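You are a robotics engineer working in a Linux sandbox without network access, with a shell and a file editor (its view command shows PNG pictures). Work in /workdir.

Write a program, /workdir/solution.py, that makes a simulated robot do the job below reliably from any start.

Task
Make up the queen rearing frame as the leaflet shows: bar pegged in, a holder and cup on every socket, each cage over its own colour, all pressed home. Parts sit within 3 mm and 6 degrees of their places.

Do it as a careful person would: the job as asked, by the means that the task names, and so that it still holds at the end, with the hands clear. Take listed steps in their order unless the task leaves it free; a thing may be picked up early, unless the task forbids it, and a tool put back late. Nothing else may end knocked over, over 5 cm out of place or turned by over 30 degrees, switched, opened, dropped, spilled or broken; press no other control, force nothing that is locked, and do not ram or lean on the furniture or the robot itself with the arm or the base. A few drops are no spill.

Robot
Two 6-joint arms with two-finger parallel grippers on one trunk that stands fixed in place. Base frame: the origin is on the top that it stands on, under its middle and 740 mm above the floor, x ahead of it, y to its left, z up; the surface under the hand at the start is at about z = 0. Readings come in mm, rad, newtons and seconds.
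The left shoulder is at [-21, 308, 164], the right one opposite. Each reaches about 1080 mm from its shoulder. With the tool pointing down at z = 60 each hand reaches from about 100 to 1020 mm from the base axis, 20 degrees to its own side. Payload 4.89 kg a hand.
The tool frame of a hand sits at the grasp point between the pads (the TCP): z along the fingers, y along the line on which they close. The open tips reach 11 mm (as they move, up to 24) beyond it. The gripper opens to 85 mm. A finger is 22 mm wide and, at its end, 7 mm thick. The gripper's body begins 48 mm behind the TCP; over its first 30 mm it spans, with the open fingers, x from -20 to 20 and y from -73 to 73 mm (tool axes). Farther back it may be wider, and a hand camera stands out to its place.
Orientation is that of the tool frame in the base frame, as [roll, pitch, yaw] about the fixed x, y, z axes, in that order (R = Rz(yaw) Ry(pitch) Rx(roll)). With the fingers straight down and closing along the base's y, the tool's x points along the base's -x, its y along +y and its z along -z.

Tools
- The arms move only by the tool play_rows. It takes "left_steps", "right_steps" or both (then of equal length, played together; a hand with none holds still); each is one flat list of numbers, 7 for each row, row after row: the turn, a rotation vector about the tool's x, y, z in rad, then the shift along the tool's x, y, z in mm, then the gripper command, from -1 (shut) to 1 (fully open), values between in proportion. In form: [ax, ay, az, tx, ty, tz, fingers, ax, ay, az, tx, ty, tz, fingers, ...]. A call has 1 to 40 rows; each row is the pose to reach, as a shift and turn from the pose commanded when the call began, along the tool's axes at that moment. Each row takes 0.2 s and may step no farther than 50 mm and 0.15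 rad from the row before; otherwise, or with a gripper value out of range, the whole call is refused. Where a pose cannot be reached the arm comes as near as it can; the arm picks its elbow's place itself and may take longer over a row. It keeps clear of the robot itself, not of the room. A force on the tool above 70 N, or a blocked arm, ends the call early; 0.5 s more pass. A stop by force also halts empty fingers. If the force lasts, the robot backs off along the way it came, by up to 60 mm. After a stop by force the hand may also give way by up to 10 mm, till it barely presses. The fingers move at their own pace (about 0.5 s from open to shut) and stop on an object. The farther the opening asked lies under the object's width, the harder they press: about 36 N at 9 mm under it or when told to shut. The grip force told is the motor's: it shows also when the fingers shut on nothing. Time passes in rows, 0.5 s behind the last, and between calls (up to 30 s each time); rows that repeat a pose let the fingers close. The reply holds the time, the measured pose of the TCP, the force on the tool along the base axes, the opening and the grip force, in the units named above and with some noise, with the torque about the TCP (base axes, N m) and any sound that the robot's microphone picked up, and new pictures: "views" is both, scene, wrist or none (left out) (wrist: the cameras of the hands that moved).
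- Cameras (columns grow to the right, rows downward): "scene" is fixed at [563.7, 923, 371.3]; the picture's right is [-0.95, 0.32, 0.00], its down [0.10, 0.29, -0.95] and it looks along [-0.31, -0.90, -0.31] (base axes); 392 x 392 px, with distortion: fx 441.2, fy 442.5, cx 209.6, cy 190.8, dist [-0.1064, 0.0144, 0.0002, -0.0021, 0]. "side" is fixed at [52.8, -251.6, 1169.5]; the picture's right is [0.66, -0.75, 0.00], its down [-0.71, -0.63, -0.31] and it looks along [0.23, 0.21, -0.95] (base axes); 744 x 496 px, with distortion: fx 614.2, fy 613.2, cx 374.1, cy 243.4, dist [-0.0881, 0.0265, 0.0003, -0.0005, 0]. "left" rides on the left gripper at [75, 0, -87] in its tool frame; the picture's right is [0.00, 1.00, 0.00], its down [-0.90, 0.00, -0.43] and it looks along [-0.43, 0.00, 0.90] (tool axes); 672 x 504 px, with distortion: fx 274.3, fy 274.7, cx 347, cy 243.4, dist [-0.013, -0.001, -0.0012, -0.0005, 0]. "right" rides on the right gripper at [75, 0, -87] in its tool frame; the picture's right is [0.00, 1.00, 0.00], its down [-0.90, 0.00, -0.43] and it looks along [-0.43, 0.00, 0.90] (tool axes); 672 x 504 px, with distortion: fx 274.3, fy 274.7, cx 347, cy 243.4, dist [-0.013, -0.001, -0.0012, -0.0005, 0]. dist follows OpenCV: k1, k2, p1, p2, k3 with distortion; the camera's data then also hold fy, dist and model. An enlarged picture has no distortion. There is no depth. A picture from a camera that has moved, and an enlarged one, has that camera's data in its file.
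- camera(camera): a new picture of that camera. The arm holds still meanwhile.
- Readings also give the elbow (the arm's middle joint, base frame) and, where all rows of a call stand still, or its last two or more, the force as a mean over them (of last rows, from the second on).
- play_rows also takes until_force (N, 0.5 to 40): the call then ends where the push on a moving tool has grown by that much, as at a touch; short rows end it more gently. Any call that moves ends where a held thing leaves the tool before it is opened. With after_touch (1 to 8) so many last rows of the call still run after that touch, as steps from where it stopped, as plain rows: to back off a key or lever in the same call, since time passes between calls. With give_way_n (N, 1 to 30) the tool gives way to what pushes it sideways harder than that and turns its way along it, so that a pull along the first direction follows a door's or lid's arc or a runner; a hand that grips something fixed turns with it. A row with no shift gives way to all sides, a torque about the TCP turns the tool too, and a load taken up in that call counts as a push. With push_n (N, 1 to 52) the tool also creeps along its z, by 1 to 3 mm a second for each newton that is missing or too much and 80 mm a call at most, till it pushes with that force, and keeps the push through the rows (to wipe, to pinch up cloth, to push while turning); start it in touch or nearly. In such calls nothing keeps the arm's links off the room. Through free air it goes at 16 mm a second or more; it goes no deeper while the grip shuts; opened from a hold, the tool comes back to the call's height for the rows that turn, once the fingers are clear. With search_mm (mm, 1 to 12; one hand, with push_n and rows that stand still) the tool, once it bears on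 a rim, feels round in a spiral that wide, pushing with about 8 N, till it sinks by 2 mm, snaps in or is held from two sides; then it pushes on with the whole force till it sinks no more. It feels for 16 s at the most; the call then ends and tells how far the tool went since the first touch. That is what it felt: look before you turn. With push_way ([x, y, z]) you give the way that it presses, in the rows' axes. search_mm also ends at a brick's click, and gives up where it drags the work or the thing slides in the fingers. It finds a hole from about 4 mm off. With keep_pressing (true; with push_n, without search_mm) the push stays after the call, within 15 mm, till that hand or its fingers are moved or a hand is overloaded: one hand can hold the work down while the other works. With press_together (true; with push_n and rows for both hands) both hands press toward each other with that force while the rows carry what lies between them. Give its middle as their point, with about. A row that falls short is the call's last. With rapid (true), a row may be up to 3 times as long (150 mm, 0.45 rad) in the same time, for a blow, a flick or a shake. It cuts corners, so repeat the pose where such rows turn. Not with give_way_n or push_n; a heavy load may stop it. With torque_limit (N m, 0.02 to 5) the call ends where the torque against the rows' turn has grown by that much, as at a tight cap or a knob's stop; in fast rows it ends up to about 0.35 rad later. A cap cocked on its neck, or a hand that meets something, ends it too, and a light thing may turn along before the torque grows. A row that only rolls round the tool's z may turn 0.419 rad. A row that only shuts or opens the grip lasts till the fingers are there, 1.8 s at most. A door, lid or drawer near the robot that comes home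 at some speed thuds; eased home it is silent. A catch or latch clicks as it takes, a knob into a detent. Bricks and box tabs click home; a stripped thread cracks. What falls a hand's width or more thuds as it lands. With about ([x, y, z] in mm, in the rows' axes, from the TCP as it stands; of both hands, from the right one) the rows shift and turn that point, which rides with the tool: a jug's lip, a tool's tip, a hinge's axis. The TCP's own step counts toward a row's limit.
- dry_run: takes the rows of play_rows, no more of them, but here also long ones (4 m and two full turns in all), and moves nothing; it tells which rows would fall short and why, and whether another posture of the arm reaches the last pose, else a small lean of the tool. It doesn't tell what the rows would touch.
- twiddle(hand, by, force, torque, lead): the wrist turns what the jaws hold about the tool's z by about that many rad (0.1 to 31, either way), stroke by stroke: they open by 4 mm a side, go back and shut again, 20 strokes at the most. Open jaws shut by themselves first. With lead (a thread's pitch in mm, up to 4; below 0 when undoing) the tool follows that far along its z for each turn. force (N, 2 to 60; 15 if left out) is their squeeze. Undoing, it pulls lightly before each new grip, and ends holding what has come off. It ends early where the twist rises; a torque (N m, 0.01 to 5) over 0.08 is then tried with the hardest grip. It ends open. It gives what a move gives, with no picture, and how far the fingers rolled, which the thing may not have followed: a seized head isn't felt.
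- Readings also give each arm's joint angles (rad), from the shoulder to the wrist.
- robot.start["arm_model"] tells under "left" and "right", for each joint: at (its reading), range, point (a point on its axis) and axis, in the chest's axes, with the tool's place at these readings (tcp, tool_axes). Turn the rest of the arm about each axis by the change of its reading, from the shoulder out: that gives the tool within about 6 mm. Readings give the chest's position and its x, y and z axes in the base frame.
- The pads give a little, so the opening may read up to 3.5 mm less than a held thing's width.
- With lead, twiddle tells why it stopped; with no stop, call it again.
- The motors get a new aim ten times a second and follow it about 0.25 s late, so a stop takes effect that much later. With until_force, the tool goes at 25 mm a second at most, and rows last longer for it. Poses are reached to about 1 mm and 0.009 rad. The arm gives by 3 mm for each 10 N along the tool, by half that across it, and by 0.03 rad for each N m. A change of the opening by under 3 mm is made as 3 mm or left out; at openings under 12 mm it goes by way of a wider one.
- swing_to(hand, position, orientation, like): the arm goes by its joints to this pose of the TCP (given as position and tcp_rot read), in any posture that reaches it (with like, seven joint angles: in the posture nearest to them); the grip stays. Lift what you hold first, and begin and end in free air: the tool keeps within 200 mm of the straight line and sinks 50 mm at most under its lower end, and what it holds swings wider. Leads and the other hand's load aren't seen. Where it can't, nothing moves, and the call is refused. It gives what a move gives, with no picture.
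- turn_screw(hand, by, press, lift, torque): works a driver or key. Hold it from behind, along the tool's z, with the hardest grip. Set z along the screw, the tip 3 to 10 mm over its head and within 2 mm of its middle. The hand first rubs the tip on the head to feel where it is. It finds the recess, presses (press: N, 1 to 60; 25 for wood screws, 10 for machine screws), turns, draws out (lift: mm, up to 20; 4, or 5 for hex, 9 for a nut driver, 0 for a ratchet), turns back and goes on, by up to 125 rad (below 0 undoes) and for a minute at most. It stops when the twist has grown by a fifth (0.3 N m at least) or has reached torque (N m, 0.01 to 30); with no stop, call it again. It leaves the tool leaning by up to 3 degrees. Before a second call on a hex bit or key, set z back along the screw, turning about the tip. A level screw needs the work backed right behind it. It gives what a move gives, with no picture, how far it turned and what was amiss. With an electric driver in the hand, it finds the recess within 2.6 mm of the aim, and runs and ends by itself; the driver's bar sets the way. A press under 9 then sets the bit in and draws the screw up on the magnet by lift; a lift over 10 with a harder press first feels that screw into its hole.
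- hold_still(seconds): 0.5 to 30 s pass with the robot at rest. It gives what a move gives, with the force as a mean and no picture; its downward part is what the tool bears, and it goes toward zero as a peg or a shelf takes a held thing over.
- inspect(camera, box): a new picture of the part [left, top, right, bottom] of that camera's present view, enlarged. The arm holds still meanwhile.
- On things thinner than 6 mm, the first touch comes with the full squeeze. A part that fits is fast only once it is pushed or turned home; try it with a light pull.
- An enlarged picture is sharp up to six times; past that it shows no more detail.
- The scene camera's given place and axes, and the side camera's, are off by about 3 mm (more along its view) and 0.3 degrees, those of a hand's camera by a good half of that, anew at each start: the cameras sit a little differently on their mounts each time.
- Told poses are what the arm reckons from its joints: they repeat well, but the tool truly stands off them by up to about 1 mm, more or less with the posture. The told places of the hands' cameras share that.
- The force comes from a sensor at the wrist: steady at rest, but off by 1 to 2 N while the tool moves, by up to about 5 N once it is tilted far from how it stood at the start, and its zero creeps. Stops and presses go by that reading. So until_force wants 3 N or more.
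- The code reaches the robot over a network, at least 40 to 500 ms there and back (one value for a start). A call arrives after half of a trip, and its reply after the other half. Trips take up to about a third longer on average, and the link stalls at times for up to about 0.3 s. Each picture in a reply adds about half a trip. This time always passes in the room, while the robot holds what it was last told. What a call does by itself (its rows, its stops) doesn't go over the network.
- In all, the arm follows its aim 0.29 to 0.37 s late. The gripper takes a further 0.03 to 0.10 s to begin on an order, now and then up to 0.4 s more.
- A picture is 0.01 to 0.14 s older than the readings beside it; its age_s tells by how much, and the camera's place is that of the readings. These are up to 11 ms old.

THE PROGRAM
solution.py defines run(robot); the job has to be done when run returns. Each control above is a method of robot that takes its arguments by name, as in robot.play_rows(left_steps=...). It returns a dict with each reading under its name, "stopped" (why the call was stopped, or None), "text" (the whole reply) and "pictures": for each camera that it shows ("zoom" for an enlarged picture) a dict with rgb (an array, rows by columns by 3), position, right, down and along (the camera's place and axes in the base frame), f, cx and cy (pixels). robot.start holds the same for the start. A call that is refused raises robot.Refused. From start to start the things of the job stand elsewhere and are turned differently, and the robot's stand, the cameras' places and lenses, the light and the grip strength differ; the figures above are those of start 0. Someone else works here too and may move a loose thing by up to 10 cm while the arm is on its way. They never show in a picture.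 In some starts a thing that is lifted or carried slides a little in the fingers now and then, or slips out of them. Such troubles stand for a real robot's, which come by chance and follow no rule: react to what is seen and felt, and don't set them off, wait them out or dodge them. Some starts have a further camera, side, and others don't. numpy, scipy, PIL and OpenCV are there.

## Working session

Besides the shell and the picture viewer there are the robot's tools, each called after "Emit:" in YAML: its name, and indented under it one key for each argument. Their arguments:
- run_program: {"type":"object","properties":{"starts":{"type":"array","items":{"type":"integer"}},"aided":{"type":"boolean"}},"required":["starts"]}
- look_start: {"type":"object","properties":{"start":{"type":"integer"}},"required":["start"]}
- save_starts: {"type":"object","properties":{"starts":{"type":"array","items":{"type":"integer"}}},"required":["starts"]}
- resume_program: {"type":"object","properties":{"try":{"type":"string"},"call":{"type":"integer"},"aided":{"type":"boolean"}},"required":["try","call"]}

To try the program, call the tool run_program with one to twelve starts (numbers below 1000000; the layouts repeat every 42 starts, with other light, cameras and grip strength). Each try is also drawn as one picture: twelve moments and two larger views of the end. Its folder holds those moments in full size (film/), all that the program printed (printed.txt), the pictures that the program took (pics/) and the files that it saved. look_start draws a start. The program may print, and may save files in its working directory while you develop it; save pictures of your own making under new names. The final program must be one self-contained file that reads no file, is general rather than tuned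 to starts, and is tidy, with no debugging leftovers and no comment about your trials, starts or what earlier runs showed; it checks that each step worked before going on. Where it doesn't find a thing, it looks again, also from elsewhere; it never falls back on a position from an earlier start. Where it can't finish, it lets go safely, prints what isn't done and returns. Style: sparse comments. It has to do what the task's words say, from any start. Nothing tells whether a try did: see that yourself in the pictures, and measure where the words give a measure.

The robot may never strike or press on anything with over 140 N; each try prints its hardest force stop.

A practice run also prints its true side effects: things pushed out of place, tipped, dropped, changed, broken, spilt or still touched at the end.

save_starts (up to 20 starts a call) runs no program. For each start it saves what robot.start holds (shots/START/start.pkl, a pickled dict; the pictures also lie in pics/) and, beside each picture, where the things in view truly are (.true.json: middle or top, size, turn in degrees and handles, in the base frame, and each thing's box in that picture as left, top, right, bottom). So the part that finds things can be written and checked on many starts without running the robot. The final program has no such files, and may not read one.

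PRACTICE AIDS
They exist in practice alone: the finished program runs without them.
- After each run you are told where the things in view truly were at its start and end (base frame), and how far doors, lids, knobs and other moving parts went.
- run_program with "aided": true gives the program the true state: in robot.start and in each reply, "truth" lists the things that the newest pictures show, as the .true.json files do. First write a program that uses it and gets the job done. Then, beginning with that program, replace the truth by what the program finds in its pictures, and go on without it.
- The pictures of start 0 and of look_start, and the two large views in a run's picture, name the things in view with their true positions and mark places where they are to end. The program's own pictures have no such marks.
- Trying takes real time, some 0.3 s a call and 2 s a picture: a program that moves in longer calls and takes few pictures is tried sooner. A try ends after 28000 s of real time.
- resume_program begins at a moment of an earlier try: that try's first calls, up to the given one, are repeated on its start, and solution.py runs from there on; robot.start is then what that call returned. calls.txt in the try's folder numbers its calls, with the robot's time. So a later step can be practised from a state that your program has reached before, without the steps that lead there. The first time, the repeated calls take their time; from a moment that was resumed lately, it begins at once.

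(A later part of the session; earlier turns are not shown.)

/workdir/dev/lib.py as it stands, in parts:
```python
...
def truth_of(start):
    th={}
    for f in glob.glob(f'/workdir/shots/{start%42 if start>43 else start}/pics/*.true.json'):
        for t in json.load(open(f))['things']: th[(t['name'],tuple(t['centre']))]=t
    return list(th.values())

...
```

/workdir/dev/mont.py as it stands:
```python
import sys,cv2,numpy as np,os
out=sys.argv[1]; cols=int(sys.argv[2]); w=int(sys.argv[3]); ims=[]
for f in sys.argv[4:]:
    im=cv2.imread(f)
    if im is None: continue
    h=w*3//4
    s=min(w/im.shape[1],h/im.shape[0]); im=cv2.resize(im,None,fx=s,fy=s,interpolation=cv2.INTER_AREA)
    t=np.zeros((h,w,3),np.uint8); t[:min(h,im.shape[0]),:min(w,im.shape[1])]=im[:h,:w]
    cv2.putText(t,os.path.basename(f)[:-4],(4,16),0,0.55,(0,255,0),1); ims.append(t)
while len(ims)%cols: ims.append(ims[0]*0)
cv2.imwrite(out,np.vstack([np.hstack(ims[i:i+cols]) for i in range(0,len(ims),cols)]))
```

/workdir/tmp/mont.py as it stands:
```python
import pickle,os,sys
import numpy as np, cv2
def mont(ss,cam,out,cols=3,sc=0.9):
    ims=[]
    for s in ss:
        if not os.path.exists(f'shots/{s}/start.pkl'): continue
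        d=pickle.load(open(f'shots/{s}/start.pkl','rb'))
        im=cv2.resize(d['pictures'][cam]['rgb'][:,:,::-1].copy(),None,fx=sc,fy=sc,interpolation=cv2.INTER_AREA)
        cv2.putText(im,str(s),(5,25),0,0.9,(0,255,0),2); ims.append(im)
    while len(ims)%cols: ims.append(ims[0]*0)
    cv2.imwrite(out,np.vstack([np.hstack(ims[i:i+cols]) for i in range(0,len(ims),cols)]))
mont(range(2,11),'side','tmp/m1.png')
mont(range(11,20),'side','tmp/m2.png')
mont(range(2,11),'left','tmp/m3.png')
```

```bash
cd /workdir; cat src/45_scene.py src/50_hand.py
```

```text
LENGTH = {"peg": 59.0, "holder": 21.0, "cup": 17.0, "cage": 68.0}
RADIUS = {"peg": 7.0, "holder": 8.0, "cup": 6.0, "cage": 11.8}
# What a patch of each colour may be, and the least area that it has then.
TINTS = {"blue": (["cage"], 350), "green": (["cage"], 350), "red": (["cage"], 350), "yellow": (["cage"], 350),
         "orange": (["cup", "peg"], 35), "white": (["holder", "cage"], 70)}
TRUNK = [drum(np.eye(4), 45, 0, 90), block(np.eye(4), (-115, -30, 40), (78, 30, 92)),
         block(pose((0, 0, 60), turn(-0.25 * Y)), (-35, -30, 0), (35, 30, 900))]


class Part:
    """A loose or a fitted part. seat is None until it has been put in its place."""

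    def __init__(self, kind, T, colour=None):
        self.kind, self.T, self.colour, self.shape = kind, T, colour, SHAPES[kind]
        self.seat, self.troubles = None, 0

    def __str__(self):
        return f"{self.colour} cage" if self.colour else self.kind

    @property
    def middle(self):
        return carry(self.T, (0, 0, LENGTH.get(self.kind, 22) / 2))

    def solids(self):
        return solids_of(self.shape, self.T)

    def balls(self):
        if self.kind == "bar":
            return rod((-122, 0, 9), (122, 0, 9), 14, 15)
        return rod((0, 0, RADIUS[self.kind] / 2), (0, 0, LENGTH[self.kind] - RADIUS[self.kind] / 2), RADIUS[self.kind], 6)


class Patch:
    """A patch of colour on the table that has not been made out yet."""

    def __init__(self, tint, points):
        self.tint, self.points, self.middle, self.looks = tint, points, points.mean(0), 0

    def solids(self):
        cells = np.unique(np.rint(self.points[:, :2] / 10), axis=0) * 10
        return [drum(np.eye(4), 8, 0, 26 if self.tint in ("orange", "white") else 33, at) for at in cells]


def solids_of(shape, T):
    return [block(T, *box) for box in shape.boxes] + [drum(T, *barrel) for barrel in shape.barrels]


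def ball_hull(ball):
    return ball[:3] + ball[3] * 1.1 * np.array([unit(vec(*p)) for p in itertools.product((-1, 0, 1), repeat=3) if any(p)])


class Scene:
    """What is known to stand where."""

    def __init__(self):
        self.bench = self.frame = None
        self.parts, self.patches = [], []

    def obstacles(self, without=()):
        solids = TRUNK + [block(np.eye(4), (-2000, -2000, -200), (2000, 2000, 0))]
        if self.bench is None:
            return Obstacles(solids + [block(np.eye(4), (0, -800, 0), (900, 800, 90)), block(np.eye(4), (540, -400, 0), (900, 400, 240))])
        solids += solids_of(BENCH, self.bench) + solids_of(BOARD, self.bench @ LEAFLET)
        solids += [drum(self.bench, radius, 0, top, (x, y)) for x, y, radius, top in FIXTURES]
        solids += [block(self.bench, (11, y - 8, 0), (17, y + 8, 12.5)) for y in PEG_RESTS]
        solids += [block(self.bench, (165, -212, 0), (330, 212, 4)), block(self.bench, (300, -212, 0), (330, 212, 240))]
        if self.frame is not None:
            solids += solids_of(FRAME, self.frame)
        return Obstacles(solids + [s for thing in self.parts + self.patches if thing not in without for s in thing.solids()])

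    def on_mat(self, points):
        local = np.abs(carry(inverse(self.bench), points))
        return (local[..., 0] < MAT_HALF[0]) & (np.abs(local[..., 1] - MATS[0]) < MAT_HALF[1])

    def fixed(self):
        return [(BOARD, self.bench @ LEAFLET)] + ([] if self.frame is None else [(FRAME, self.frame)])

    def ground(self, view):
        """The pixels that show the table and what is on it, and not the robot, the leaflet or the room."""
        hulls = [h for blind in view.blinds for h in hulls_of(*blind)]
        hulls += [ball_hull(b) for b in view.robot if norm(b[:3] - view.eye) > b[3] + 25]
        if self.bench is None:
            return ~outline(view, hulls, 4)
        top = [(x, y, 0) for x in (TABLE[0][0] + 4, TABLE[1][0] - 4) for y in (TABLE[0][1] + 4, TABLE[1][1] - 4)]
        wedge = [(x, y, z) for x, z in ((157, 0), (312, 270), (335, 0)) for y in (-213, 213)]
        return outline(view, [carry(self.bench, top)]) & ~outline(view, hulls + [carry(self.bench, wedge)], 3)

    def layers(self, chart, view, z, without=()):
        """The colour layers of a picture, and the cells that it shows with the given things left out."""
        ground = self.ground(view)
        seen = chart.warp(view, ground.astype("f4"), z) > 0.98
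        if seen.sum() < 100:
            return None, ground
        level = np.where(self.on_mat(chart.points(z)), 0.74, 1.0)
        return tints(chart.warp(view, view.rgb, z), seen, level, chart.cell), ground

    def find_bench(self, views):
        chart, self.bench, layers = Chart((-100, -800), (850, 800), 4.0), None, []
        for view in views:
            shade = np.log(view.rgb.mean(2, dtype="f4") + 8)
            contrast = shade - cv2.GaussianBlur(shade, (0, 0), 20 * view.f / view.eye[2])
            layers.append(chart.warp(view, contrast.clip(-0.15, 0.15), MAT_TOP))
        layer = blended(layers, [chart.weight(view, self.ground(view), MAT_TOP) for view in views])
        marks = [(0, -sign, 160 - 8 * sign, y) for y in range(-200, 201, 40) for sign in (1, -1)]
        for y, sign, side, step in itertools.product(MATS, (1, -1), (1, -1), range(-120, 121, 30)):
            marks += [(0, sign, side * (MAT_HALF[0] + 7 * sign), y + step), (0, sign, step, y + side * (MAT_HALF[1] + 7 * sign))]
        self.bench = chart.match([layer], marks, np.arange(-0.3, 0.31, 0.02))[0]
        return self.fit_bench(views)

    def fit_bench(self, views):
        slack = slack_of([10 * X, 10 * Y], [0.02 * Z])
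        starts = [shifted(self.bench, by) for by in (0 * X, 4 * X, -4 * X, 4 * Y, -4 * Y)]
        T, _ = best_of(fit_edges(STUDS, T, views, slack, 4.0) for T in starts)
        self.bench, share = fit_edges(BENCH, T, views, slack, 1.0)
        return share


class Overview:
    """The table seen from above, pieced together from several pictures."""

    def __init__(self, scene, views, low=None, high=None):
        corners = carry(scene.bench, [(*corner, 0) for corner in TABLE])[:, :2]
        self.chart = Chart(corners[0] if low is None else low, corners[1] if high is None else high, 1.5)
        self.scene, self.z, self.views, self.layers, self.grounds = scene, 14.0, [], [], []
        for view in views:
            layers, ground = scene.layers(self.chart, view, self.z)
            if layers:
                self.views.append(view)
                self.layers.append(layers)
                self.grounds.append(ground)
        self.weights = [self.chart.weight(v, ground, self.z) for v, ground in zip(self.views, self.grounds)]

    def coarse(self, names):
        chart = Chart(self.chart.low, self.chart.place(np.subtract(self.chart.shape, 1))[:2], 2 * self.chart.cell)
        return chart, {name: blended([layers[name] for layers in self.layers], self.weights)[::2, ::2] for name in names}

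    def showing(self, T, count=6):
        """The pictures that show this place best."""
        views = [view for view in self.views if view.shows(T[None, :3, 3], 20).all()]
        return sorted(views, key=lambda view: norm(view.eye - T[:3, 3]) ** 3 / view.f)[:count]

    def find_frame(self):
        chart, layers = self.coarse(["bright", "cream"])
        marks = [("bright", -3.0, x, y) for x in (-115, -95, 95, 115) for y in (-52, -38, 38, 52)]
        for x in range(-130, 131, 20):
            marks += [("cream", 1.0, x, -13), ("cream", 1.0, x, 13), ("cream", -0.7, x, -36), ("cream", -0.7, x, 36)]
        guess = chart.match(layers, marks, np.arange(0, np.pi, 0.04))[0]
        views, slack = self.showing(guess), slack_of([10 * X, 10 * Y], [0.05 * Z])
        starts = [guess @ pose(by, turn(yaw * Z)) for yaw in (0, np.pi) for by in (0 * X, 6 * X, -6 * X, 5 * Y, -5 * Y)]
        return best_of(fit_edges(FRAME, T, views, slack, 5.0) for T in starts)

    def find_bar(self):
        chart, layers = self.coarse(["blue", "green", "red", "yellow", "cream", "orange"])
        marks = [("cream", 1.0, x, 0) for x in (-125, -114, -66, -22, 22, 66, 118)] + [("orange", 0.5, x, 0) for x in SOCKETS]
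        marks += [(colour, 2.0, x + step, 0) for colour, x in zip(COLOURS[:4], SOCKETS) for step in (-14, 14)]
        marks += [("cream", -1.0, x, y) for x in (-66, -22, 22, 66) for y in (-17, 17)]
        marks += [(colour, -2.0, x, 0) for colour, x in zip(COLOURS[:4], SOCKETS)]
        guess = chart.match(layers, marks, np.arange(0, 2 * np.pi, 0.04))[0]
        views, slack = self.showing(guess), slack_of(8 * np.eye(3), 0.1 * np.eye(3))
        starts = [guess @ pose((x, 0, z), turn(roll * X)) for x in (-4, 0, 4) for z, roll in ((0, 0), (7, 0))]
        return best_of(fit_edges(BAR, T, views, slack, 4.0) for T in starts)

    def patches(self):
        """The patches of colour that no known thing accounts for."""
        known = [(part.shape, part.T) for part in self.scene.parts] + [(FRAME, self.scene.frame)]
        weights = [self.chart.weight(view, ground & ~outline(view, [h for thing in known for h in hulls_of(*thing)], 3), self.z)
                   for view, ground in zip(self.views, self.grounds)]
        found, taken = [], np.zeros(self.chart.shape, bool)
        for tint, (_, least) in TINTS.items():
            mask = (blended([layers[tint] for layers in self.layers], weights) > 0.4) & ~taken
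            labels, _ = ndimage.label(ndimage.binary_closing(mask, iterations=2))
            for i, box in enumerate(ndimage.find_objects(labels)):
                cells = np.argwhere(labels[box] == i + 1) + (box[0].start, box[1].start)
                if len(cells) * self.chart.cell ** 2 > least:
                    found.append(Patch(tint, np.array([self.chart.place(cell, self.z) for cell in cells])))
                    taken |= ndimage.binary_dilation(labels == i + 1)
        return found
class Setback(Exception):
    """A step did not work; the job looks again and goes on from what it finds."""


class Hand:
    """One arm: its readings, its moves and its camera."""

    def __init__(self, robot, name, scene):
        self.robot, self.name, self.scene, self.other = robot, name, scene, None
        self.limb = Limb(robot.start["arm_model"][name], vec(*robot.start["chest position"]))
        self.side = self.limb.mirror[1, 1]
        self.read(robot.start)
        self.opening = self.width
        self.lens = robot.camera(camera=name)["pictures"][name]
        self.camera = inverse(self.T) @ View(self.lens).told
        self.mount = np.eye(4)
        self.held, self.hold = None, None
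        self.home = self.limb.joints(pose((340, 640 * self.side, 330), DOWN))

    def read(self, reply):
        get = lambda key: reply[f"{self.name}_{key}"]
        self.T = pose(get("position"), Rotation.from_euler("xyz", get("tcp_rot")).as_matrix())
        self.q = np.array(get("joint angles"))[JOINTS]
        self.width = get("width")
        self.force = vec(*reply.get(f"{self.name}_mean force", get("force")))
        return reply

    def rows(self, poses, opening):
        back = inverse(self.T)
        steps = [np.r_[rotvec(back @ T), (back @ T)[:3, 3], np.clip(opening / 42.5 - 1, -1, 1)] for T in poses]
        return {f"{self.name}_steps": [float(v) for v in np.concatenate(steps)]}

    def play(self, poses, opening=None, **options):
        """Goes through the poses. Tells why the robot stopped early, if it did."""
        self.opening = self.opening if opening is None else opening
        for i in range(0, len(poses), 40):
            reply = self.read(self.robot.play_rows(**self.rows(poses[i:i + 40], self.opening), **options))
            self.other.read(reply)
            if reply["stopped"]:
                return reply["stopped"]
        return None

    def steps(self, goal, pace=40.0, start=None):
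        start = self.T if start is None else start
        way, angle = apart(start, goal)
        n = int(max(way / pace, angle / 0.12)) + 1
        return [blend(start, goal, (i + 1) / n) for i in range(n)]

    def line(self, goal, pace=40.0, **options):
        return self.play(self.steps(goal, pace) + [goal], **options)

    def settle(self, goal):
        for _ in range(2):
            way, angle = apart(self.T, goal)
            if way > 0.35 or angle > 0.004:
                self.line(goal, 10)

    def rest(self, rows=3, opening=None):
        return self.play([self.T] * rows, opening)

    def balls(self, T, opening, load=None):
        balls = [finger_balls(opening), BODY_BALLS] + ([] if load is None else [load])
        return [placed(T, b) for b in balls]

    def load(self):
        return None if self.held is None else placed(self.hold, self.held.balls())

    def arm_room(self, q, T, obstacles, other=None):
        """The room left round the arm and the body of the hand."""
        upper, fore, wrist = self.limb.balls(q)
        hand = placed(T, BODY_BALLS)
        outer = np.vstack([wrist, hand, placed(T, grid((0,), (-45, 0, 45), (-50, -5), 30))])
        theirs = self.other.bulk(self.other.home if other is None else other)
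        return min(obstacles.room(hand), obstacles.room(np.vstack([fore, wrist])) - 15, gap(outer, upper) - 5,
                   gap(hand, fore), gap(np.vstack([upper, fore, outer]), theirs) - 15)

    def bulk(self, q):
        T = self.limb.tool(q)
        return np.vstack(self.limb.balls(q) + [placed(T, BODY_BALLS), placed(T, grid((0,), (-45, 45), (-40, 0), 35))])

    def travel_room(self, q, obstacles):
        T = self.limb.tool(q)
        tips = placed(T, finger_balls(self.opening)[::3])
        tips = tips if self.held is None else np.vstack([tips, placed(T, self.load())])
        return min(self.arm_room(q, T, obstacles, self.other.q) + 8, obstacles.room(tips), tips[:, 2].min() - 25)

    def postures(self, a, b):
        n = 1 + int(np.abs(b - a).max() / 0.03)
        return np.linspace(a, b, n + 1)

    def route(self, goal):
        """Postures that lead to the posture goal, clear of everything."""
        obstacles = self.scene.obstacles(without=[self.held])
        ends = [self.q, goal]
        tools = [self.limb.tool(q) for q in ends]
        stops = [shifted(T, rise * Z) for T in tools for rise in (50, 120, 220)]
        stops += [pose((x, y * self.side, 330), turn(yaw * Z) @ DOWN)
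                  for x, y in ((450, 0), (450, 300), (400, 550)) for yaw in (-2.2, 0, 2.2)]
        nodes = ends + [q for q in map(self.limb.joints, stops) if q is not None]
        spare = [self.travel_room(q, obstacles) for q in ends]

        def free(a, b):
            for q in self.postures(a, b)[2::3]:
                need = min([18] + [s - 2 + 25 * np.abs(q - e).max() for s, e in zip(spare, ends)])
                if self.travel_room(q, obstacles) < need:
                    return False
            return True

        queue, reached = [(0.0, [0])], set()
        while queue:
            queue.sort()
            cost, path = queue.pop(0)
            if path[-1] in reached or len(path) > 1 and not free(nodes[path[-2]], nodes[path[-1]]):
                continue
            if path[-1] == 1:
                return [nodes[i] for i in path]
            reached.add(path[-1])
            queue += [(cost + 0.1 + norm((q - nodes[path[-1]]) * (2, 2, 1.5, 1, 1, 0.7)), path + [i])
                      for i, q in enumerate(nodes) if i not in reached]
        raise Setback(f"no free way for the {self.name} arm")

    def travel(self, goal, opening=None):
        """Takes the tool to a pose in free air, by a planned way."""
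        q = self.limb.joints(goal)
        if q is None:
            raise Setback(f"out of the {self.name} arm's reach")
        route = self.route(q)
        fine = [self.limb.tool(p) for a, b in zip(route, route[1:]) for p in self.postures(a, b)]
        poses = [self.T]
        for T, after in zip(fine, fine[1:]):
            way, angle = apart(poses[-1], after)
            if way > 45 or angle > 0.135:
                poses.append(T)
        stopped = self.play(poses[1:] + self.steps(goal, start=poses[-1]) + [goal], opening)
        way, angle = apart(self.T, goal)
        if stopped or way > 5 or angle > 0.03:
            raise Setback(f"the {self.name} arm did not arrive: {stopped or 'it fell short'}")

    def park(self):
        if np.abs(self.q - self.home).max() > 0.05:
            self.travel(self.limb.tool(self.home))

    def view(self, point=None, span=0.0, box=None):
        """A picture that shows span mm round the point, or the given part of the camera's field, or all of it."""
        height, width = self.lens["rgb"].shape[:2]
        if point is not None:
            local = carry(inverse(self.T @ self.camera), point)
            half = min(max(width / 12, span / 2 * self.lens["f"] / local[2]), width / 2) * vec(1, height / width)
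            middle = vec(self.lens["cx"], self.lens["cy"]) + self.lens["f"] * local[:2] / local[2]
            middle = np.clip(middle, half, (width, height) - half)
            box = np.r_[middle - half, middle + half].clip(0, (width, height) * 2)
        if box is None:
            picture = self.robot.camera(camera=self.name)["pictures"][self.name]
        else:
            picture = self.robot.inspect(camera=self.name, box=[float(v) for v in box])["pictures"]["zoom"]
        robot = np.vstack(self.limb.balls(self.q)[:2] + [self.other.bulk(self.other.q), rod((0, 0, 20), (-100, 0, 500), 48)])
        return View(picture, self.T, self.mount, [(hand_shape(self.width), self.T)], robot)

    def viewpoint(self, point, azimuth, slant, distance, lean):
        """The tool pose from which the camera sees the point slant off the vertical, with the tool leaning by lean."""
        R = turn(azimuth * Z) @ turn(-lean * Y) @ DOWN
        return pose(point - distance * (np.sin(slant) * heading(azimuth) - np.cos(slant) * Z) - R @ self.camera[:3, 3], R)
```

```bash
cd /workdir; cat dev/lib.py dev/rec.py dev/ecommon.py dev/e6.py tmp/t4.py
```

```text
import glob,pickle,json,os,sys
for _f in sorted(glob.glob('/workdir/src/*.py')): exec(compile(open(_f).read(),_f,'exec'))
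np.set_printoptions(precision=2,suppress=True,linewidth=180)
def overlay(view,items,gam=0.75,up=1):
    im=((view.rgb[:,:,::-1]/255.)**gam*255).astype('u1').copy()
    if up!=1: im=cv2.resize(im,None,fx=up,fy=up,interpolation=cv2.INTER_CUBIC)
    for sh,T in items:
        _,px,n,_=view.edges(sh,T)
        if not len(px): continue
        off,st=view.nearest_edges(px,n,2.0)
        for p,o,s in zip(px,off,st):
            p=(p+0.5)*up-0.5
            cv2.circle(im,(int(p[0]*8),int(p[1]*8)),8,(0,255,0) if s>0.3 and abs(o)<1.5 else (255,0,255),-1,cv2.LINE_AA,3)
    return im
def tile(ims,cols,out,w=None):
    if w: ims=[cv2.resize(i,(w,int(i.shape[0]*w/i.shape[1])),interpolation=cv2.INTER_AREA) for i in ims]
    h=max(i.shape[0] for i in ims); w=max(i.shape[1] for i in ims)
    ims=[np.pad(i,((0,h-i.shape[0]),(0,w-i.shape[1]),(0,0))) for i in ims]
    while len(ims)%cols: ims.append(ims[0]*0)
    cv2.imwrite(out,np.vstack([np.hstack(ims[i:i+cols]) for i in range(0,len(ims),cols)]))
def label(im,t,y=16):
    cv2.putText(im,str(t),(4,y),0,0.55,(0,0,0),3); cv2.putText(im,str(t),(4,y),0,0.55,(0,255,255),1); return im
NOMINAL=pose((74.5,0,-88.5),axes_along(vec(-0.4305,0,0.9026),vec(-0.9,0,-0.43)))
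def pview(f):
    p=pickle.load(open(f,'rb')); v=View(p); v.tool=v.told@inverse(NOMINAL); return v
def lview(f):
    d=pickle.load(open(f,'rb'))
    t=d['told']; v=View(dict(rgb=d['rgb'],f=d['f'],cx=d['centre'][0],cy=d['centre'][1],position=t[:3,3],along=t[:3,2],down=t[:3,1]),d['tool'],d.get('mount',np.eye(4)),[(hand_shape(d.get('w',85)),d['tool'])])
    v.meta=d; return v
def jview(f):
    d=json.load(open(f[:-4]+'.json')); d['rgb']=cv2.imread(f)[:,:,::-1].copy(); v=View(d); v.tool=v.told@inverse(NOMINAL); return v
def load_views(run,which=None,by=None):
    log=pickle.load(open(f'{run}/views.pkl','rb')); files=sorted(glob.glob(f'{run}/pics/*.json'),key=lambda f:int(os.path.basename(f).split('_')[0]))
    js=[json.load(open(f)) for f in files]; out=[]; k=0
    for i,m in enumerate(log):
        j=k
        while j<len(js) and not (norm(np.subtract(js[j]['position'],m['told'][:3,3]))<0.06 and abs(js[j]['f']-m['f'])<0.06 and abs(js[j]['cx']-m['centre'][0])<0.06): j+=1
        if j==len(js): out.append(None); continue
        k=j+1
        if (which is not None and i not in which) or (by and m['by'] not in by): out.append(None); continue
        d=dict(js[j]); d['rgb']=cv2.imread(files[j][:-5]+'.png')[:,:,::-1].copy()
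        v=View(d,m['tool'],m['mount'],[(hand_shape(m['w']),m['tool'])]); v.robot=np.vstack(LIMB[m['hand']].balls(m['q'][m['hand']])[:2]+LIMB[OTHER[m['hand']]].balls(m['q'][OTHER[m['hand']]])+[rod((0,0,20),(-100,0,500),48)]); v.meta=m; v.number=i; v.file=files[j]; out.append(v)
    return [v for v in out if v is not None]
def truth_of(start):
    th={}
    for f in glob.glob(f'/workdir/shots/{start%42 if start>43 else start}/pics/*.true.json'):
        for t in json.load(open(f))['things']: th[(t['name'],tuple(t['centre']))]=t
    return list(th.values())

START=pickle.load(open('/workdir/shots/0/start.pkl','rb'))
LIMB={n:Limb(START['arm_model'][n],vec(*START['chest position'])) for n in('left','right')}; OTHER={'left':'right','right':'left'}
def chart_image(ov):
    rgb=[ov.chart.warp(v,v.rgb,ov.z).astype('f4') for v in ov.views]
    return blended(rgb,[w[...,None] for w in ov.weights]).astype('u1')[:,:,::-1].copy()
def draw_on(chart,im,hulls,col):
    for h in hulls: cv2.polylines(im,[cv2.convexHull((((h[:,:2]-chart.low)/chart.cell)[:,::-1]*8).astype('i4'))],True,col,1,cv2.LINE_AA,3)
import pickle,time
np.set_printoptions(precision=2,suppress=True,linewidth=180)
_view=Hand.view; _log=[]
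def _rec(self,*a,**k):
    v=_view(self,*a,**k)
    import sys
    _log.append(dict(told=v.told,f=v.f,centre=v.centre,tool=v.tool,mount=self.mount,w=self.width,hand=self.name,q={self.name:self.q,self.other.name:self.other.q},by=sys._getframe(1).f_code.co_name))
    pickle.dump(_log,open('views.pkl','wb')); v.number=len(_log)-1; return v
Hand.view=_rec
import pickle,time
np.set_printoptions(precision=2,suppress=True,linewidth=180)
class Scene0:
    def obstacles(s,without=()):
        I=np.eye(4)
        return Obstacles([block(I,(-2000,-2000,-100),(2000,2000,0)),block(I,(-120,-45,0),(80,45,90)),block(I,(400,-115,0),(450,165,85)),block(I,(600,-160,0),(760,220,200))])
def dump(v,name,**k):
    pickle.dump(dict(rgb=v.rgb,f=v.f,centre=v.centre,told=v.told,tool=v.tool,**k),open(name+'.pkl','wb')); return v
def truth(robot,H,names):
    r=robot.camera(camera='side')
    t=r.get('truth',[])
    t=t['things'] if isinstance(t,dict) and 'things' in t else t
    print('  truth',[(x['name'],x['centre'],x['yaw'],x['tilt']) for x in t if x['name'] in names and abs(x['centre'][1]-26)<170])
def setup(robot):
    sc=Scene0(); L,R=Hand(robot,'left',sc),Hand(robot,'right',sc); L.other,R.other=R,L
    return L,R
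def say(H,*a): print(*a,'p',H.T[:3,3],'f',H.force,'w',H.width)
def play(H,poses,opening=None,**o):
    H.opening=H.opening if opening is None else opening
    r=H.read(H.robot.play_rows(**H.rows(poses,H.opening),**o))
    extra={k:v for k,v in r.items() if not k.startswith(('left_','right_','chest')) and k not in('text','pictures','truth','clock') and 'joints allow' not in k and v}
    if extra: print('   >>',extra)
    return r
def resume(robot):
    if 'arm_model' not in robot.start:
        s=pickle.load(open('/workdir/shots/0/start.pkl','rb'))
        for k,v in s.items():
            if k in('arm_model','pictures') or k not in robot.start: robot.start[k]=v
        now=dict(robot.start); robot.start.update({k:v for k,v in s.items() if k.endswith(('position','tcp_rot'))})
        L,R=setup(robot); r=robot.hold_still(seconds=0.5); L.read(r); R.read(r); L.opening,R.opening=L.width,R.width
        return L,R
    return setup(robot)
def nudge(H,d,n=4,hold=2,opening=None,**o):
    return play(H,[shifted(H.T,d*(i+1)/n) for i in range(n)]+[shifted(H.T,d)]*hold,opening,**o)
def lying(kind,c,views,half):
    best=[]
    for az in np.arange(0,6.28,0.2):
        a=heading(az); T=pose(c-half*a,axes_along(a,Z))
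        T,q=fit_edges(SHAPES[kind],T,views,slack_of(np.eye(3)*(2,2,0.3),[0.1*Z]),2.0,pivot=vec(0,0,half)); best.append((q,az,T))
    best.sort(key=lambda b:-b[0]); print(kind,[(round(q,2),round(bearing(T[:3,2]),2)) for q,_,T in best[:5]]); return best[0][2]
def truths(robot,names,near,r=150):
    t=robot.camera(camera='side').get('truth',[]); t=t['things'] if isinstance(t,dict) else t
    print('  truth',[(x['name'][-5:],*x['centre'],x['yaw'],x['tilt']) for x in t if x['name'] in names and norm(np.subtract(x['centre'],near))<r])
def side_grasp(P,c,theta,width,lift,high=1):
    a=P[:3,2]; z=-np.cos(theta)*Z-np.sin(theta)*a; x=high*(np.sin(theta)*Z-np.cos(theta)*a); R=np.column_stack([x,np.cross(z,x),z])
    corner=carry(P,(0,0,c)); corner[2]=lift
    return pose(corner+11*high*x-tip_reach(width)*z,R)
def best_place(H,seat,hold,prefer):
    ob=H.scene.obstacles(); out=[]
    for az in np.arange(0,6.28,0.13):
        G=seat@pose(axes=turn(az*Z))@inverse(hold); q=H.limb.joints(G); q2=H.limb.joints(shifted(G,60*Z))
        if q is None or q2 is None or H.arm_room(q,G,ob)<5: continue
        out.append((between(-G[:3,2]*(1,1,0),prefer) if abs(G[2,2])<0.99 else abs(q[5]),az,G))
    out.sort(key=lambda o:o[0]); return out[0][2]
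def two_views(H,c,span):
    vs=[]
    for sl in(0,0.7):
        for az in sorted(np.arange(-3.1,3.1,0.3),key=abs):
            V=H.viewpoint(c,az,sl,190,sl-0.2); q=H.limb.joints(V)
            if q is not None and H.arm_room(q,V,H.scene.obstacles())>15: break
        H.travel(V); vs.append(H.view(c,span))
    return vs
def take(H,G,opening,close):
    back=-G[:3,2]
    H.travel(shifted(G,60*back),opening=opening); H.line(shifted(G,10*back)); H.settle(shifted(G,10*back)); play(H,H.steps(G,2),until_force=6); say(H,'down')
    play(H,[H.T]*2,close); say(H,'grip')
def push_log(H,robot,name,kind,goal,hold,start,n,limit):
    H.travel(shifted(goal,(start+40)*Z)); H.line(shifted(goal,start*Z)); H.settle(shifted(goal,start*Z)); say(H,'hover'); print(goal[:3,3])
    dump(H.view(carry(H.T@hold,(0,0,5)),70),kind+'_hover',w=H.width,T=H.T@hold)
    for k in range(n):
        r=nudge(H,-2*Z,2,3); print('  cmd',start-2*k-2,'d',(H.T[:3,3]-goal[:3,3]),'f',H.force,'w',H.width)
        if H.force[2]>limit: break
    truths(robot,[name,'rearing frame'],(426,26,70),110)
    dump(H.view(carry(H.T@hold,(0,0,5)),70),kind+'_in',w=H.width,T=H.T@hold)
    nudge(H,Z*min(H.force[2]*0.2,8),2); say(H,'eased')
    play(H,[H.T]*2,H.width+8); H.line(shifted(H.T,-50*H.T[:3,2])); truths(robot,[name,'rearing frame'],(426,26,70),110)
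class Scene0:
    def obstacles(s,without=()):
        I=np.eye(4)
        return Obstacles([block(I,(-2000,-2000,-100),(2000,2000,0)),block(I,(-120,-45,0),(80,45,90)),block(I,(100,-300,0),(560,330,90)),block(I,(540,-300,0),(760,350,240))])
def run(robot):
    sc=Scene0(); L,R=Hand(robot,'left',sc),Hand(robot,'right',sc); L.other,R.other=R,L
    R.park()
    for H in (L,R):
        s=H.side
        for x,y,lean in [(470,60,0),(330,90,-0.45),(400,310,-0.45),(470,310,0),(470,560,0),(400,560,-0.45)]:
            T=pose((x,y*s,310),turn(-lean*Y)@DOWN)
            try: H.travel(T)
            except Setback as e: print(H.name,x,y,e); continue
            H.view(); H.view(box=(147,0,547,300))
        H.park()
import sys,time; sys.path.insert(0,'dev')
from lib import *
ims=[]
for s in sys.argv[1:]:
    vs=load_views(f'runs/018_start{s}'); t=time.time(); sc=Scene(); q=sc.find_bench(vs[::2]); t1=time.time()
    ov=Overview(sc,vs); t2=time.time(); sc.frame,qf=ov.find_frame(); B,qb=ov.find_bar(); sc.parts=[Part('bar',B)]; t3=time.time(); ps=ov.patches(); t4=time.time()
    tr={x['name']:x for x in truth_of(int(s))}; f,b=tr['rearing frame'],tr['cell bar']
    print(s,sc.bench[:2,3],round(q,2),'F',sc.frame[:2,3]-f['centre'][:2],round(np.degrees(wrap(bearing(sc.frame[:3,0])-np.radians(f['yaw']))),1),round(qf,2),'B',carry(B,(0,0,11))-b['centre'],round(np.degrees(wrap(bearing(B[:3,0])-np.radians(b['yaw']))),1),round(qb,2),np.diff([t,t1,t2,t3,t4]).round(1),' '.join(f'{p.tint[0]}{int(len(p.points)*2.25)}' for p in ps))
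    im=chart_image(ov); draw_on(ov.chart,im,hulls_of(FRAME,sc.frame)[:2]+hulls_of(BAR,B)[:2],(255,0,255))
    for p in ps: draw_on(ov.chart,im,[p.points+d for d in (0,)],{'blue':(255,255,0),'green':(0,255,255),'red':(0,255,255),'yellow':(255,0,0),'orange':(0,255,0),'white':(0,0,255)}[p.tint])
    ims.append(label(im[::-1,::-1].copy(),s))
tile(ims,2,'tmp/a.png')
```

```bash
cd /workdir; for f in dev/e2.py dev/e3.py dev/e4.py dev/e5.py; do echo "#### $f"; cat $f; done; ls runs; python3 -c "
import sys; sys.path.insert(0,'dev')
from lib import *
for t in truth_of(0): print(t['name'],t['centre'],t.get('size'),t['yaw'],t['tilt'])
"; cat runs/017_start0/printed.txt | tail -30
```

```text
#### dev/e2.py
import pickle,time
class Scene0:
    def obstacles(s,without=()):
        I=np.eye(4)
        return Obstacles([block(I,(-2000,-2000,-100),(2000,2000,0)),block(I,(-120,-45,0),(80,45,90)),block(I,(100,-300,0),(560,330,90)),block(I,(560,-300,0),(760,350,200))])
def dump(v,name,**k):
    pickle.dump(dict(rgb=v.rgb,f=v.f,centre=v.centre,told=v.told,tool=v.tool,**k),open(name+'.pkl','wb'))
def run(robot):
    t0=time.time()
    sc=Scene0(); L,R=Hand(robot,'left',sc),Hand(robot,'right',sc); L.other,R.other=R,L
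    R.park(); L.park()
    n=0
    for H in (L,R):
        s=H.side
        spots=[(480,520,0,0),(480,250,0,0),(480,-20 if s>0 else 20,0,0),(330,90,0,-0.45),(400,300,0,-0.45),(380,560,0,-0.45)]
        for x,y,yaw,lean in spots:
            T=pose((x,y*s,300),turn(yaw*s*Z)@turn(-lean*Y)@DOWN)
            try: H.travel(T)
            except Setback as e: print(H.name,x,y,e); continue
            dump(H.view(),'s%02d_raw'%n,w=H.width,hand=H.name,q=(L.q,R.q)); dump(H.view(box=(147,0,547,300)),'s%02d_z'%n,w=H.width,hand=H.name,q=(L.q,R.q)); n+=1
        H.park()
    print(time.time()-t0)
    r=robot.dry_run(**L.rows([pose((250,420,60),DOWN),pose((220,300,30),DOWN)],85)); print(r['text']); print([k for k in r])
#### dev/e3.py
def run(robot):
    L,R=setup(robot); R.park()
    L.mount=pose((-0.09,0.02,1.73),turn(np.radians([-0.16,0.02,-0.12])))
    F=pose((426.3,26.0,0),turn((0,0,np.radians(-92.6)))); B=pose((465,335,8),turn((0,0,-np.pi/2)))
    G=pose((0,0,2+tip_reach(20)),DOWN)
    L.travel(shifted(B@G,90*Z),opening=40)
    v=dump(L.view(B[:3,3],200),'bar0',w=L.width); B,q=fit_edges(BAR,B,[v],slack_of(np.eye(3)*3,[0.03*Z])); print('bar',B[:3,3],np.degrees(rotvec(B)),q)
    L.line(shifted(B@G,10*Z)); L.settle(shifted(B@G,10*Z)); play(L,L.steps(B@G,2),until_force=6); say(L,'down')
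    play(L,[L.T]*2,0); say(L,'grip'); hold=inverse(L.T)@B
    L.line(shifted(L.T,120*Z)); say(L,'up')
    v=dump(L.view(carry(L.T,(20,0,10)),200),'bar1',w=L.width); B2,q=fit_edges(BAR,L.T@hold,[v],slack_of(np.eye(3)*2,np.eye(3)*0.03)); h2=inverse(L.T)@B2; print('hold',hold[:3,3],h2[:3,3],np.degrees(rotvec(inverse(hold)@h2)),q)
    goal=F@pose((0,0,SLOT_FLOOR))@inverse(h2)
    L.travel(shifted(goal,70*Z)); L.line(shifted(goal,36*Z)); L.settle(shifted(goal,36*Z)); say(L,'hover'); print(goal[:3,3])
    dump(L.view(),'bar2',w=L.width)
    for k in range(10):
        r=play(L,[shifted(goal,(36-4*k-i-1)*Z) for i in range(4)]+[shifted(goal,(32-4*k)*Z)]*2); say(L,'in',32-4*k)
        if L.force[2]>20: break
    play(L,[L.T]*2,34); L.line(shifted(L.T,90*Z)); truth(robot,L,['cell bar','rearing frame'])
    dump(L.view(F[:3,3]+60*Z,200),'bar3',w=L.width)
    # peg
    a=heading(np.radians(-66-90)); P=pose(vec(359,218,15)-29.5*a,axes_along(a,Z))
    L.travel(L.viewpoint(vec(359,218,15),0,0,190,-0.2)); v=dump(L.view(vec(359,218,15),90),'peg0',w=L.width)
    P,q=fit_edges(SHAPES['peg'],P,[v],slack_of(np.eye(3)*(2,2,0.3),[0.05*Z])); print('peg',P[:3,3],P[:3,2],q)
    G=pose(carry(P,(0,0,52))+(tip_reach(14)-5.5)*Z,axes_along(-Z,np.cross(-Z,P[:3,2])))
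    L.travel(shifted(G,60*Z),opening=26); L.line(shifted(G,10*Z)); L.settle(shifted(G,10*Z)); play(L,L.steps(G,2),until_force=6); say(L,'down')
    play(L,[L.T]*2,0); say(L,'grip'); hold=inverse(L.T)@P
    L.line(shifted(L.T,100*Z))
    v=dump(L.view(carry(L.T@hold,(0,0,35)),60),'peg1',w=L.width); P2,q=fit_edges(SHAPES['peg'],L.T@hold,[v],slack_of([2*L.T[:3,0],0.5*L.T[:3,1],2*L.T[:3,2]],[0.05*L.T[:3,1],0.01*Z]),1.0); h2=inverse(L.T)@P2; print('hold',hold[:3,3],h2[:3,3],np.degrees(rotvec(inverse(hold)@h2)),q)
    seat=F@pose((-HOLE_X,41-FRAME_HALF,HOLE_Z),axes_along(-Y,Z)); goal=seat@inverse(h2); out=seat[:3,2]
    L.travel(shifted(goal,48*out+50*Z)); L.line(shifted(goal,46*out)); L.settle(shifted(goal,46*out)); say(L,'hover'); print(goal[:3,3])
    dump(L.view(carry(L.T@hold,(0,0,10)),60),'peg2',w=L.width)
    for k in range(12):
        r=play(L,[shifted(goal,(46-4*k-i-1)*out) for i in range(4)]+[shifted(goal,(42-4*k)*out)]*2); say(L,'in',42-4*k)
        if k%2: truth(robot,L,['rearing frame','locking peg'])
        if norm(L.force)>20: break
    dump(L.view(carry(L.T@hold,(0,0,30)),60),'peg3',w=L.width)
    play(L,[L.T]*2,26); L.line(shifted(L.T,60*Z)); dump(L.view(carry(seat,(0,0,30)),90),'peg4',w=L.width)
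#### dev/e4.py
def run(robot):
    L,R=setup(robot)
    L.mount=pose((-0.09,0.02,1.73),turn(np.radians([-0.16,0.02,-0.12])))
    F=pose((426.3,26.0,0),turn((0,0,np.radians(-92.6))))
    a=heading(np.radians(-66-90)); P=pose(vec(359,218,15)-29.5*a,axes_along(a,Z))
    L.travel(L.viewpoint(vec(359,218,15),0,0,190,-0.2)); v=L.view(vec(359,218,15),90)
    P,q=fit_edges(SHAPES['peg'],P,[v],slack_of(np.eye(3)*(2,2,0.3),[0.05*Z])); print('peg',P[:3,3],P[:3,2],q)
    G=pose(carry(P,(0,0,54))+(tip_reach(14)-5.5)*Z,axes_along(-Z,np.cross(-Z,P[:3,2])))
    L.travel(shifted(G,60*Z),opening=26); L.line(shifted(G,10*Z)); L.settle(shifted(G,10*Z)); play(L,L.steps(G,2),until_force=6); say(L,'down')
    play(L,[L.T]*2,0); say(L,'grip'); hold=inverse(L.T)@P
    dump(L.view(carry(L.T@hold,(0,0,40)),70),'peg0',w=L.width,T=L.T@hold)
    L.line(shifted(L.T,100*Z))
    dump(L.view(carry(L.T@hold,(0,0,40)),70),'peg1',w=L.width,T=L.T@hold)
    seat=F@pose((-HOLE_X,41-FRAME_HALF,66.2),axes_along(-Y,Z)); goal=seat@inverse(hold); out=seat[:3,2]
    L.travel(shifted(goal,48*out+50*Z)); L.line(shifted(goal,44*out)); L.settle(shifted(goal,44*out)); say(L,'hover'); print(goal[:3,3])
    dump(L.view(carry(L.T@hold,(0,0,10)),60),'peg2',w=L.width,T=L.T@hold)
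    for k in range(14):
        nudge(L,-3*out,3); say(L,'in',41-3*k)
        if k%3==2: truths(robot,['rearing frame','locking peg'],(426,100,50))
        if L.force@out>3 and k>3: break
    truths(robot,['rearing frame','locking peg'],(426,100,50))
    play(L,[L.T]*2,26); L.line(shifted(L.T,80*Z)); truths(robot,['rearing frame','locking peg'],(426,100,50))
    c=carry(F,(-HOLE_X,-9,66))
    L.travel(L.viewpoint(c,bearing(F[:3,0]),0,170,-0.3),opening=80); dump(L.view(c,110),'peg3',w=L.width)
#### dev/e5.py
def run(robot):
    L,R=setup(robot)
    L.mount=pose((-0.09,0.02,1.73),turn(np.radians([-0.16,0.02,-0.12])))
    B=pose((427.7,26.3,50),turn((0,0,np.radians(-93.4))))
    c=vec(272,170,8)
    vs=two_views(L,c,60); dump(vs[0],'h0'); dump(vs[1],'h1')
    m=cv2.GaussianBlur(vs[0].rgb.astype('f4'),(0,0),2); m=m[...,0]-m[...,2]; yy,xx=np.nonzero(m>0.5*(m.max()+np.median(m))); c=vs[0].on_level((xx.mean(),yy.mean()),8); print(c)
    P=lying('holder',c,vs,10.5); print(P[:3,3],P[:3,2])
    G=side_grasp(P,17,np.radians(45),16,1.5)
    take(L,G,24,0); hold=inverse(L.T)@P; dump(L.view(carry(P,(0,0,10)),60),'holder0',w=L.width,T=L.T@hold)
    if L.width<10: return
    L.line(shifted(L.T,100*Z)); dump(L.view(carry(L.T@hold,(0,0,10)),60),'holder1',w=L.width,T=L.T@hold)
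    goal=best_place(L,B@pose((-44,0,SOCKET_TOP-6.5)),hold,-X)
    push_log(L,robot,'cup holder','holder',goal,hold,12,14,35)
    L.travel(L.viewpoint(carry(B,(-44,0,30)),0,1.2,160,0.9),opening=70); dump(L.view(carry(B,(-44,0,30)),70),'holder_done',w=L.width)
002_start1
005_start0
006_start0
007_start0
008_start2
008_start25
008_start33
009_start33
010_start0
011_start0
012_start0
013_start0
014_start0
015_start0
016_start0
017_start0
018_start0
018_start10
018_start12
018_start15
018_start2
018_start25
018_start31
018_start37
018_start38
018_start8
rearing frame [426.0, 26.0, 41.0] [274.0, 120.0, 82.0] -93.0 0
cell bar [465.0, 335.0, 19.0] [264.0, 20.0, 22.0] -90.0 0
locking peg [359.0, 218.0, 15.0] [14.0, 59.0, 14.0] -66.0 0
locking peg [363.0, 399.0, 15.0] [14.0, 59.0, 14.0] 93.0 0
cell cup [363.0, -285.0, 17.0] [12.0, 12.0, 17.0] 75.0 0
cell cup [495.0, -372.0, 17.0] [12.0, 12.0, 17.0] -14.0 0
cell cup [418.0, -333.0, 17.0] [12.0, 12.0, 17.0] 64.0 0
cell cup [397.0, -287.0, 17.0] [12.0, 12.0, 17.0] 36.0 0
cell cup [339.0, -169.0, 17.0] [12.0, 12.0, 17.0] -104.0 0
cup holder [298.0, 412.0, 16.0] [16.0, 16.0, 21.0] 66.0 90
queen cage [498.0, -259.0, 20.0] [24.0, 24.0, 68.0] -166.0 90
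cup holder [178.0, 407.0, 8.0] [16.0, 16.0, 21.0] -113.0 90
queen cage [222.0, -428.0, 11.0] [24.0, 24.0, 68.0] -124.0 90
cup holder [293.0, 257.0, 16.0] [16.0, 16.0, 21.0] 12.0 90
queen cage [501.0, -167.0, 20.0] [24.0, 24.0, 68.0] -99.0 89
cup holder [219.0, 232.0, 8.0] [16.0, 16.0, 21.0] -172.0 89
[272.33 169.81   8.  ]
holder [(np.float64(0.26), np.float64(2.62)), (np.float64(0.24), np.float64(2.96)), (np.float64(0.23), np.float64(2.27)), (np.float64(0.21), np.float64(-1.4)), (np.float64(0.21), np.float64(-1.56))]
[280.18 164.3    8.02] [-0.87  0.5   0.  ]
Traceback (most recent call last):
  File "solution.py", line 799, in run
    take(L,G,24,0); hold=inverse(L.T)@P; dump(L.view(carry(P,(0,0,10)),60),'holder0',w=L.width,T=L.T@hold)
    ~~~~^^^^^^^^^^
  File "solution.py", line 778, in take
    H.travel(shifted(G,60*back),opening=opening); H.line(shifted(G,10*back)); H.settle(shifted(G,10*back)); play(H,H.steps(G,2),until_force=6); say(H,'down')
    ~~~~~~~~^^^^^^^^^^^^^^^^^^^^^^^^^^^^^^^^^^^^
  File "solution.py", line 676, in travel
    raise Setback(f"out of the {self.name} arm's reach")
<run_path>.Setback: out of the left arm's reach
```

View /workdir/start0/pics/000_side.png

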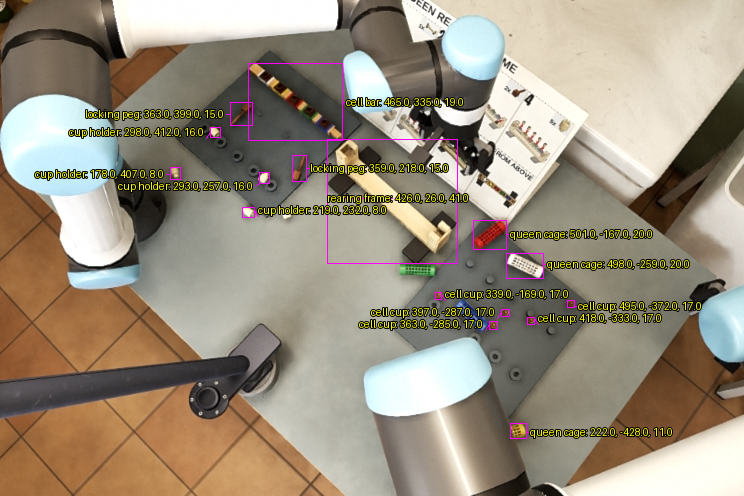

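```bash
cd /workdir; python3 -c "
import sys; sys.path.insert(0,'dev')
from lib import *
from collections import Counter
C=Counter()
for s in range(42):
    if s==26: continue
    for t in truth_of(s):
        C[t['name'],int(round(t['tilt']/10)*10),t['centre'][2]]+=1
for k in sorted(C): print(k,C[k])
"; ls runs/006_start0 runs/007_start0 runs/017_start0 | head -80
```

```text
('cell bar', 0, 11.0) 1
('cell bar', 0, 19.0) 38
('cell bar', 10, 18.0) 1
('cell bar', 10, 19.0) 1
('cell cup', 0, 9.0) 15
('cell cup', 0, 17.0) 177
('cell cup', 90, 6.0) 5
('cell cup', 180, 9.0) 4
('cup holder', 0, 11.0) 1
('cup holder', 0, 19.0) 1
('cup holder', 50, 10.0) 1
('cup holder', 90, 8.0) 84
('cup holder', 90, 16.0) 67
('cup holder', 110, 11.0) 2
('cup holder', 180, 11.0) 4
('locking peg', 0, 7.0) 2
('locking peg', 0, 15.0) 73
('locking peg', 0, 17.0) 1
('locking peg', 20, 9.0) 2
('locking peg', 20, 10.0) 3
('locking peg', 90, 12.0) 1
('queen cage', 80, 16.0) 1
('queen cage', 80, 17.0) 2
('queen cage', 90, 11.0) 1
('queen cage', 90, 12.0) 23
('queen cage', 90, 19.0) 12
('queen cage', 90, 20.0) 82
('queen cage', 100, 16.0) 2
('queen cage', 100, 17.0) 2
('queen cage', 100, 18.0) 1
('queen cage', 100, 20.0) 1
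('rearing frame', 0, 41.0) 41
runs/006_start0:
bn_side.pkl
bn_side.png
bn_top.pkl
bn_top.png
bw_side.pkl
bw_side.png
bw_top.pkl
bw_top.png
calls.txt
film
film.png
fn_in.pkl
fn_in.png
fn_side.pkl
fn_side.png
fn_top.pkl
fn_top.png
fw_in.pkl
fw_in.png
fw_side.pkl
fw_side.png
fw_top.pkl
fw_top.png
h_side.pkl
h_side.png
h_side2.pkl
h_side2.png
h_top.pkl
h_top.png
peg_side.pkl
peg_side.png
peg_top.pkl
peg_top.png
pics
printed.txt
solution.py

runs/007_start0:
c_side.pkl
c_side.png
c_top.pkl
c_top.png
calls.txt
film
film.png
g_side.pkl
g_side.png
g_side2.pkl
g_side2.png
g_top.pkl
g_top.png
gripa-10.pkl
gripa-10.png
gripa-5.pkl
gripa-5.png
gripa0.pkl
gripa0.png
gripa10.pkl
gripa10.png
gripb-10.pkl
gripb-10.png
gripb10.pkl
gripb10.png
gza-10.pkl
gza-10.png
gza-10.pose
gza-5.pkl
gza-5.png
gza-5.pose
gza0.pkl
gza0.png
gza0.pose
gza10.pkl
gza10.png
gza10.pose
gzb-10.pkl
gzb-10.png
gzb-10.pose
gzb10.pkl
```

```bash
cd /workdir; python3 dev/mont.py tmp/a.png 3 500 runs/006_start0/h_top.png runs/006_start0/h_side.png runs/006_start0/h_side2.png runs/007_start0/c_top.png runs/007_start0/c_side.png runs/007_start0/g_top.png runs/007_start0/g_side.png runs/007_start0/g_side2.png runs/006_start0/bw_side.png
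```

```text
(no output)
```

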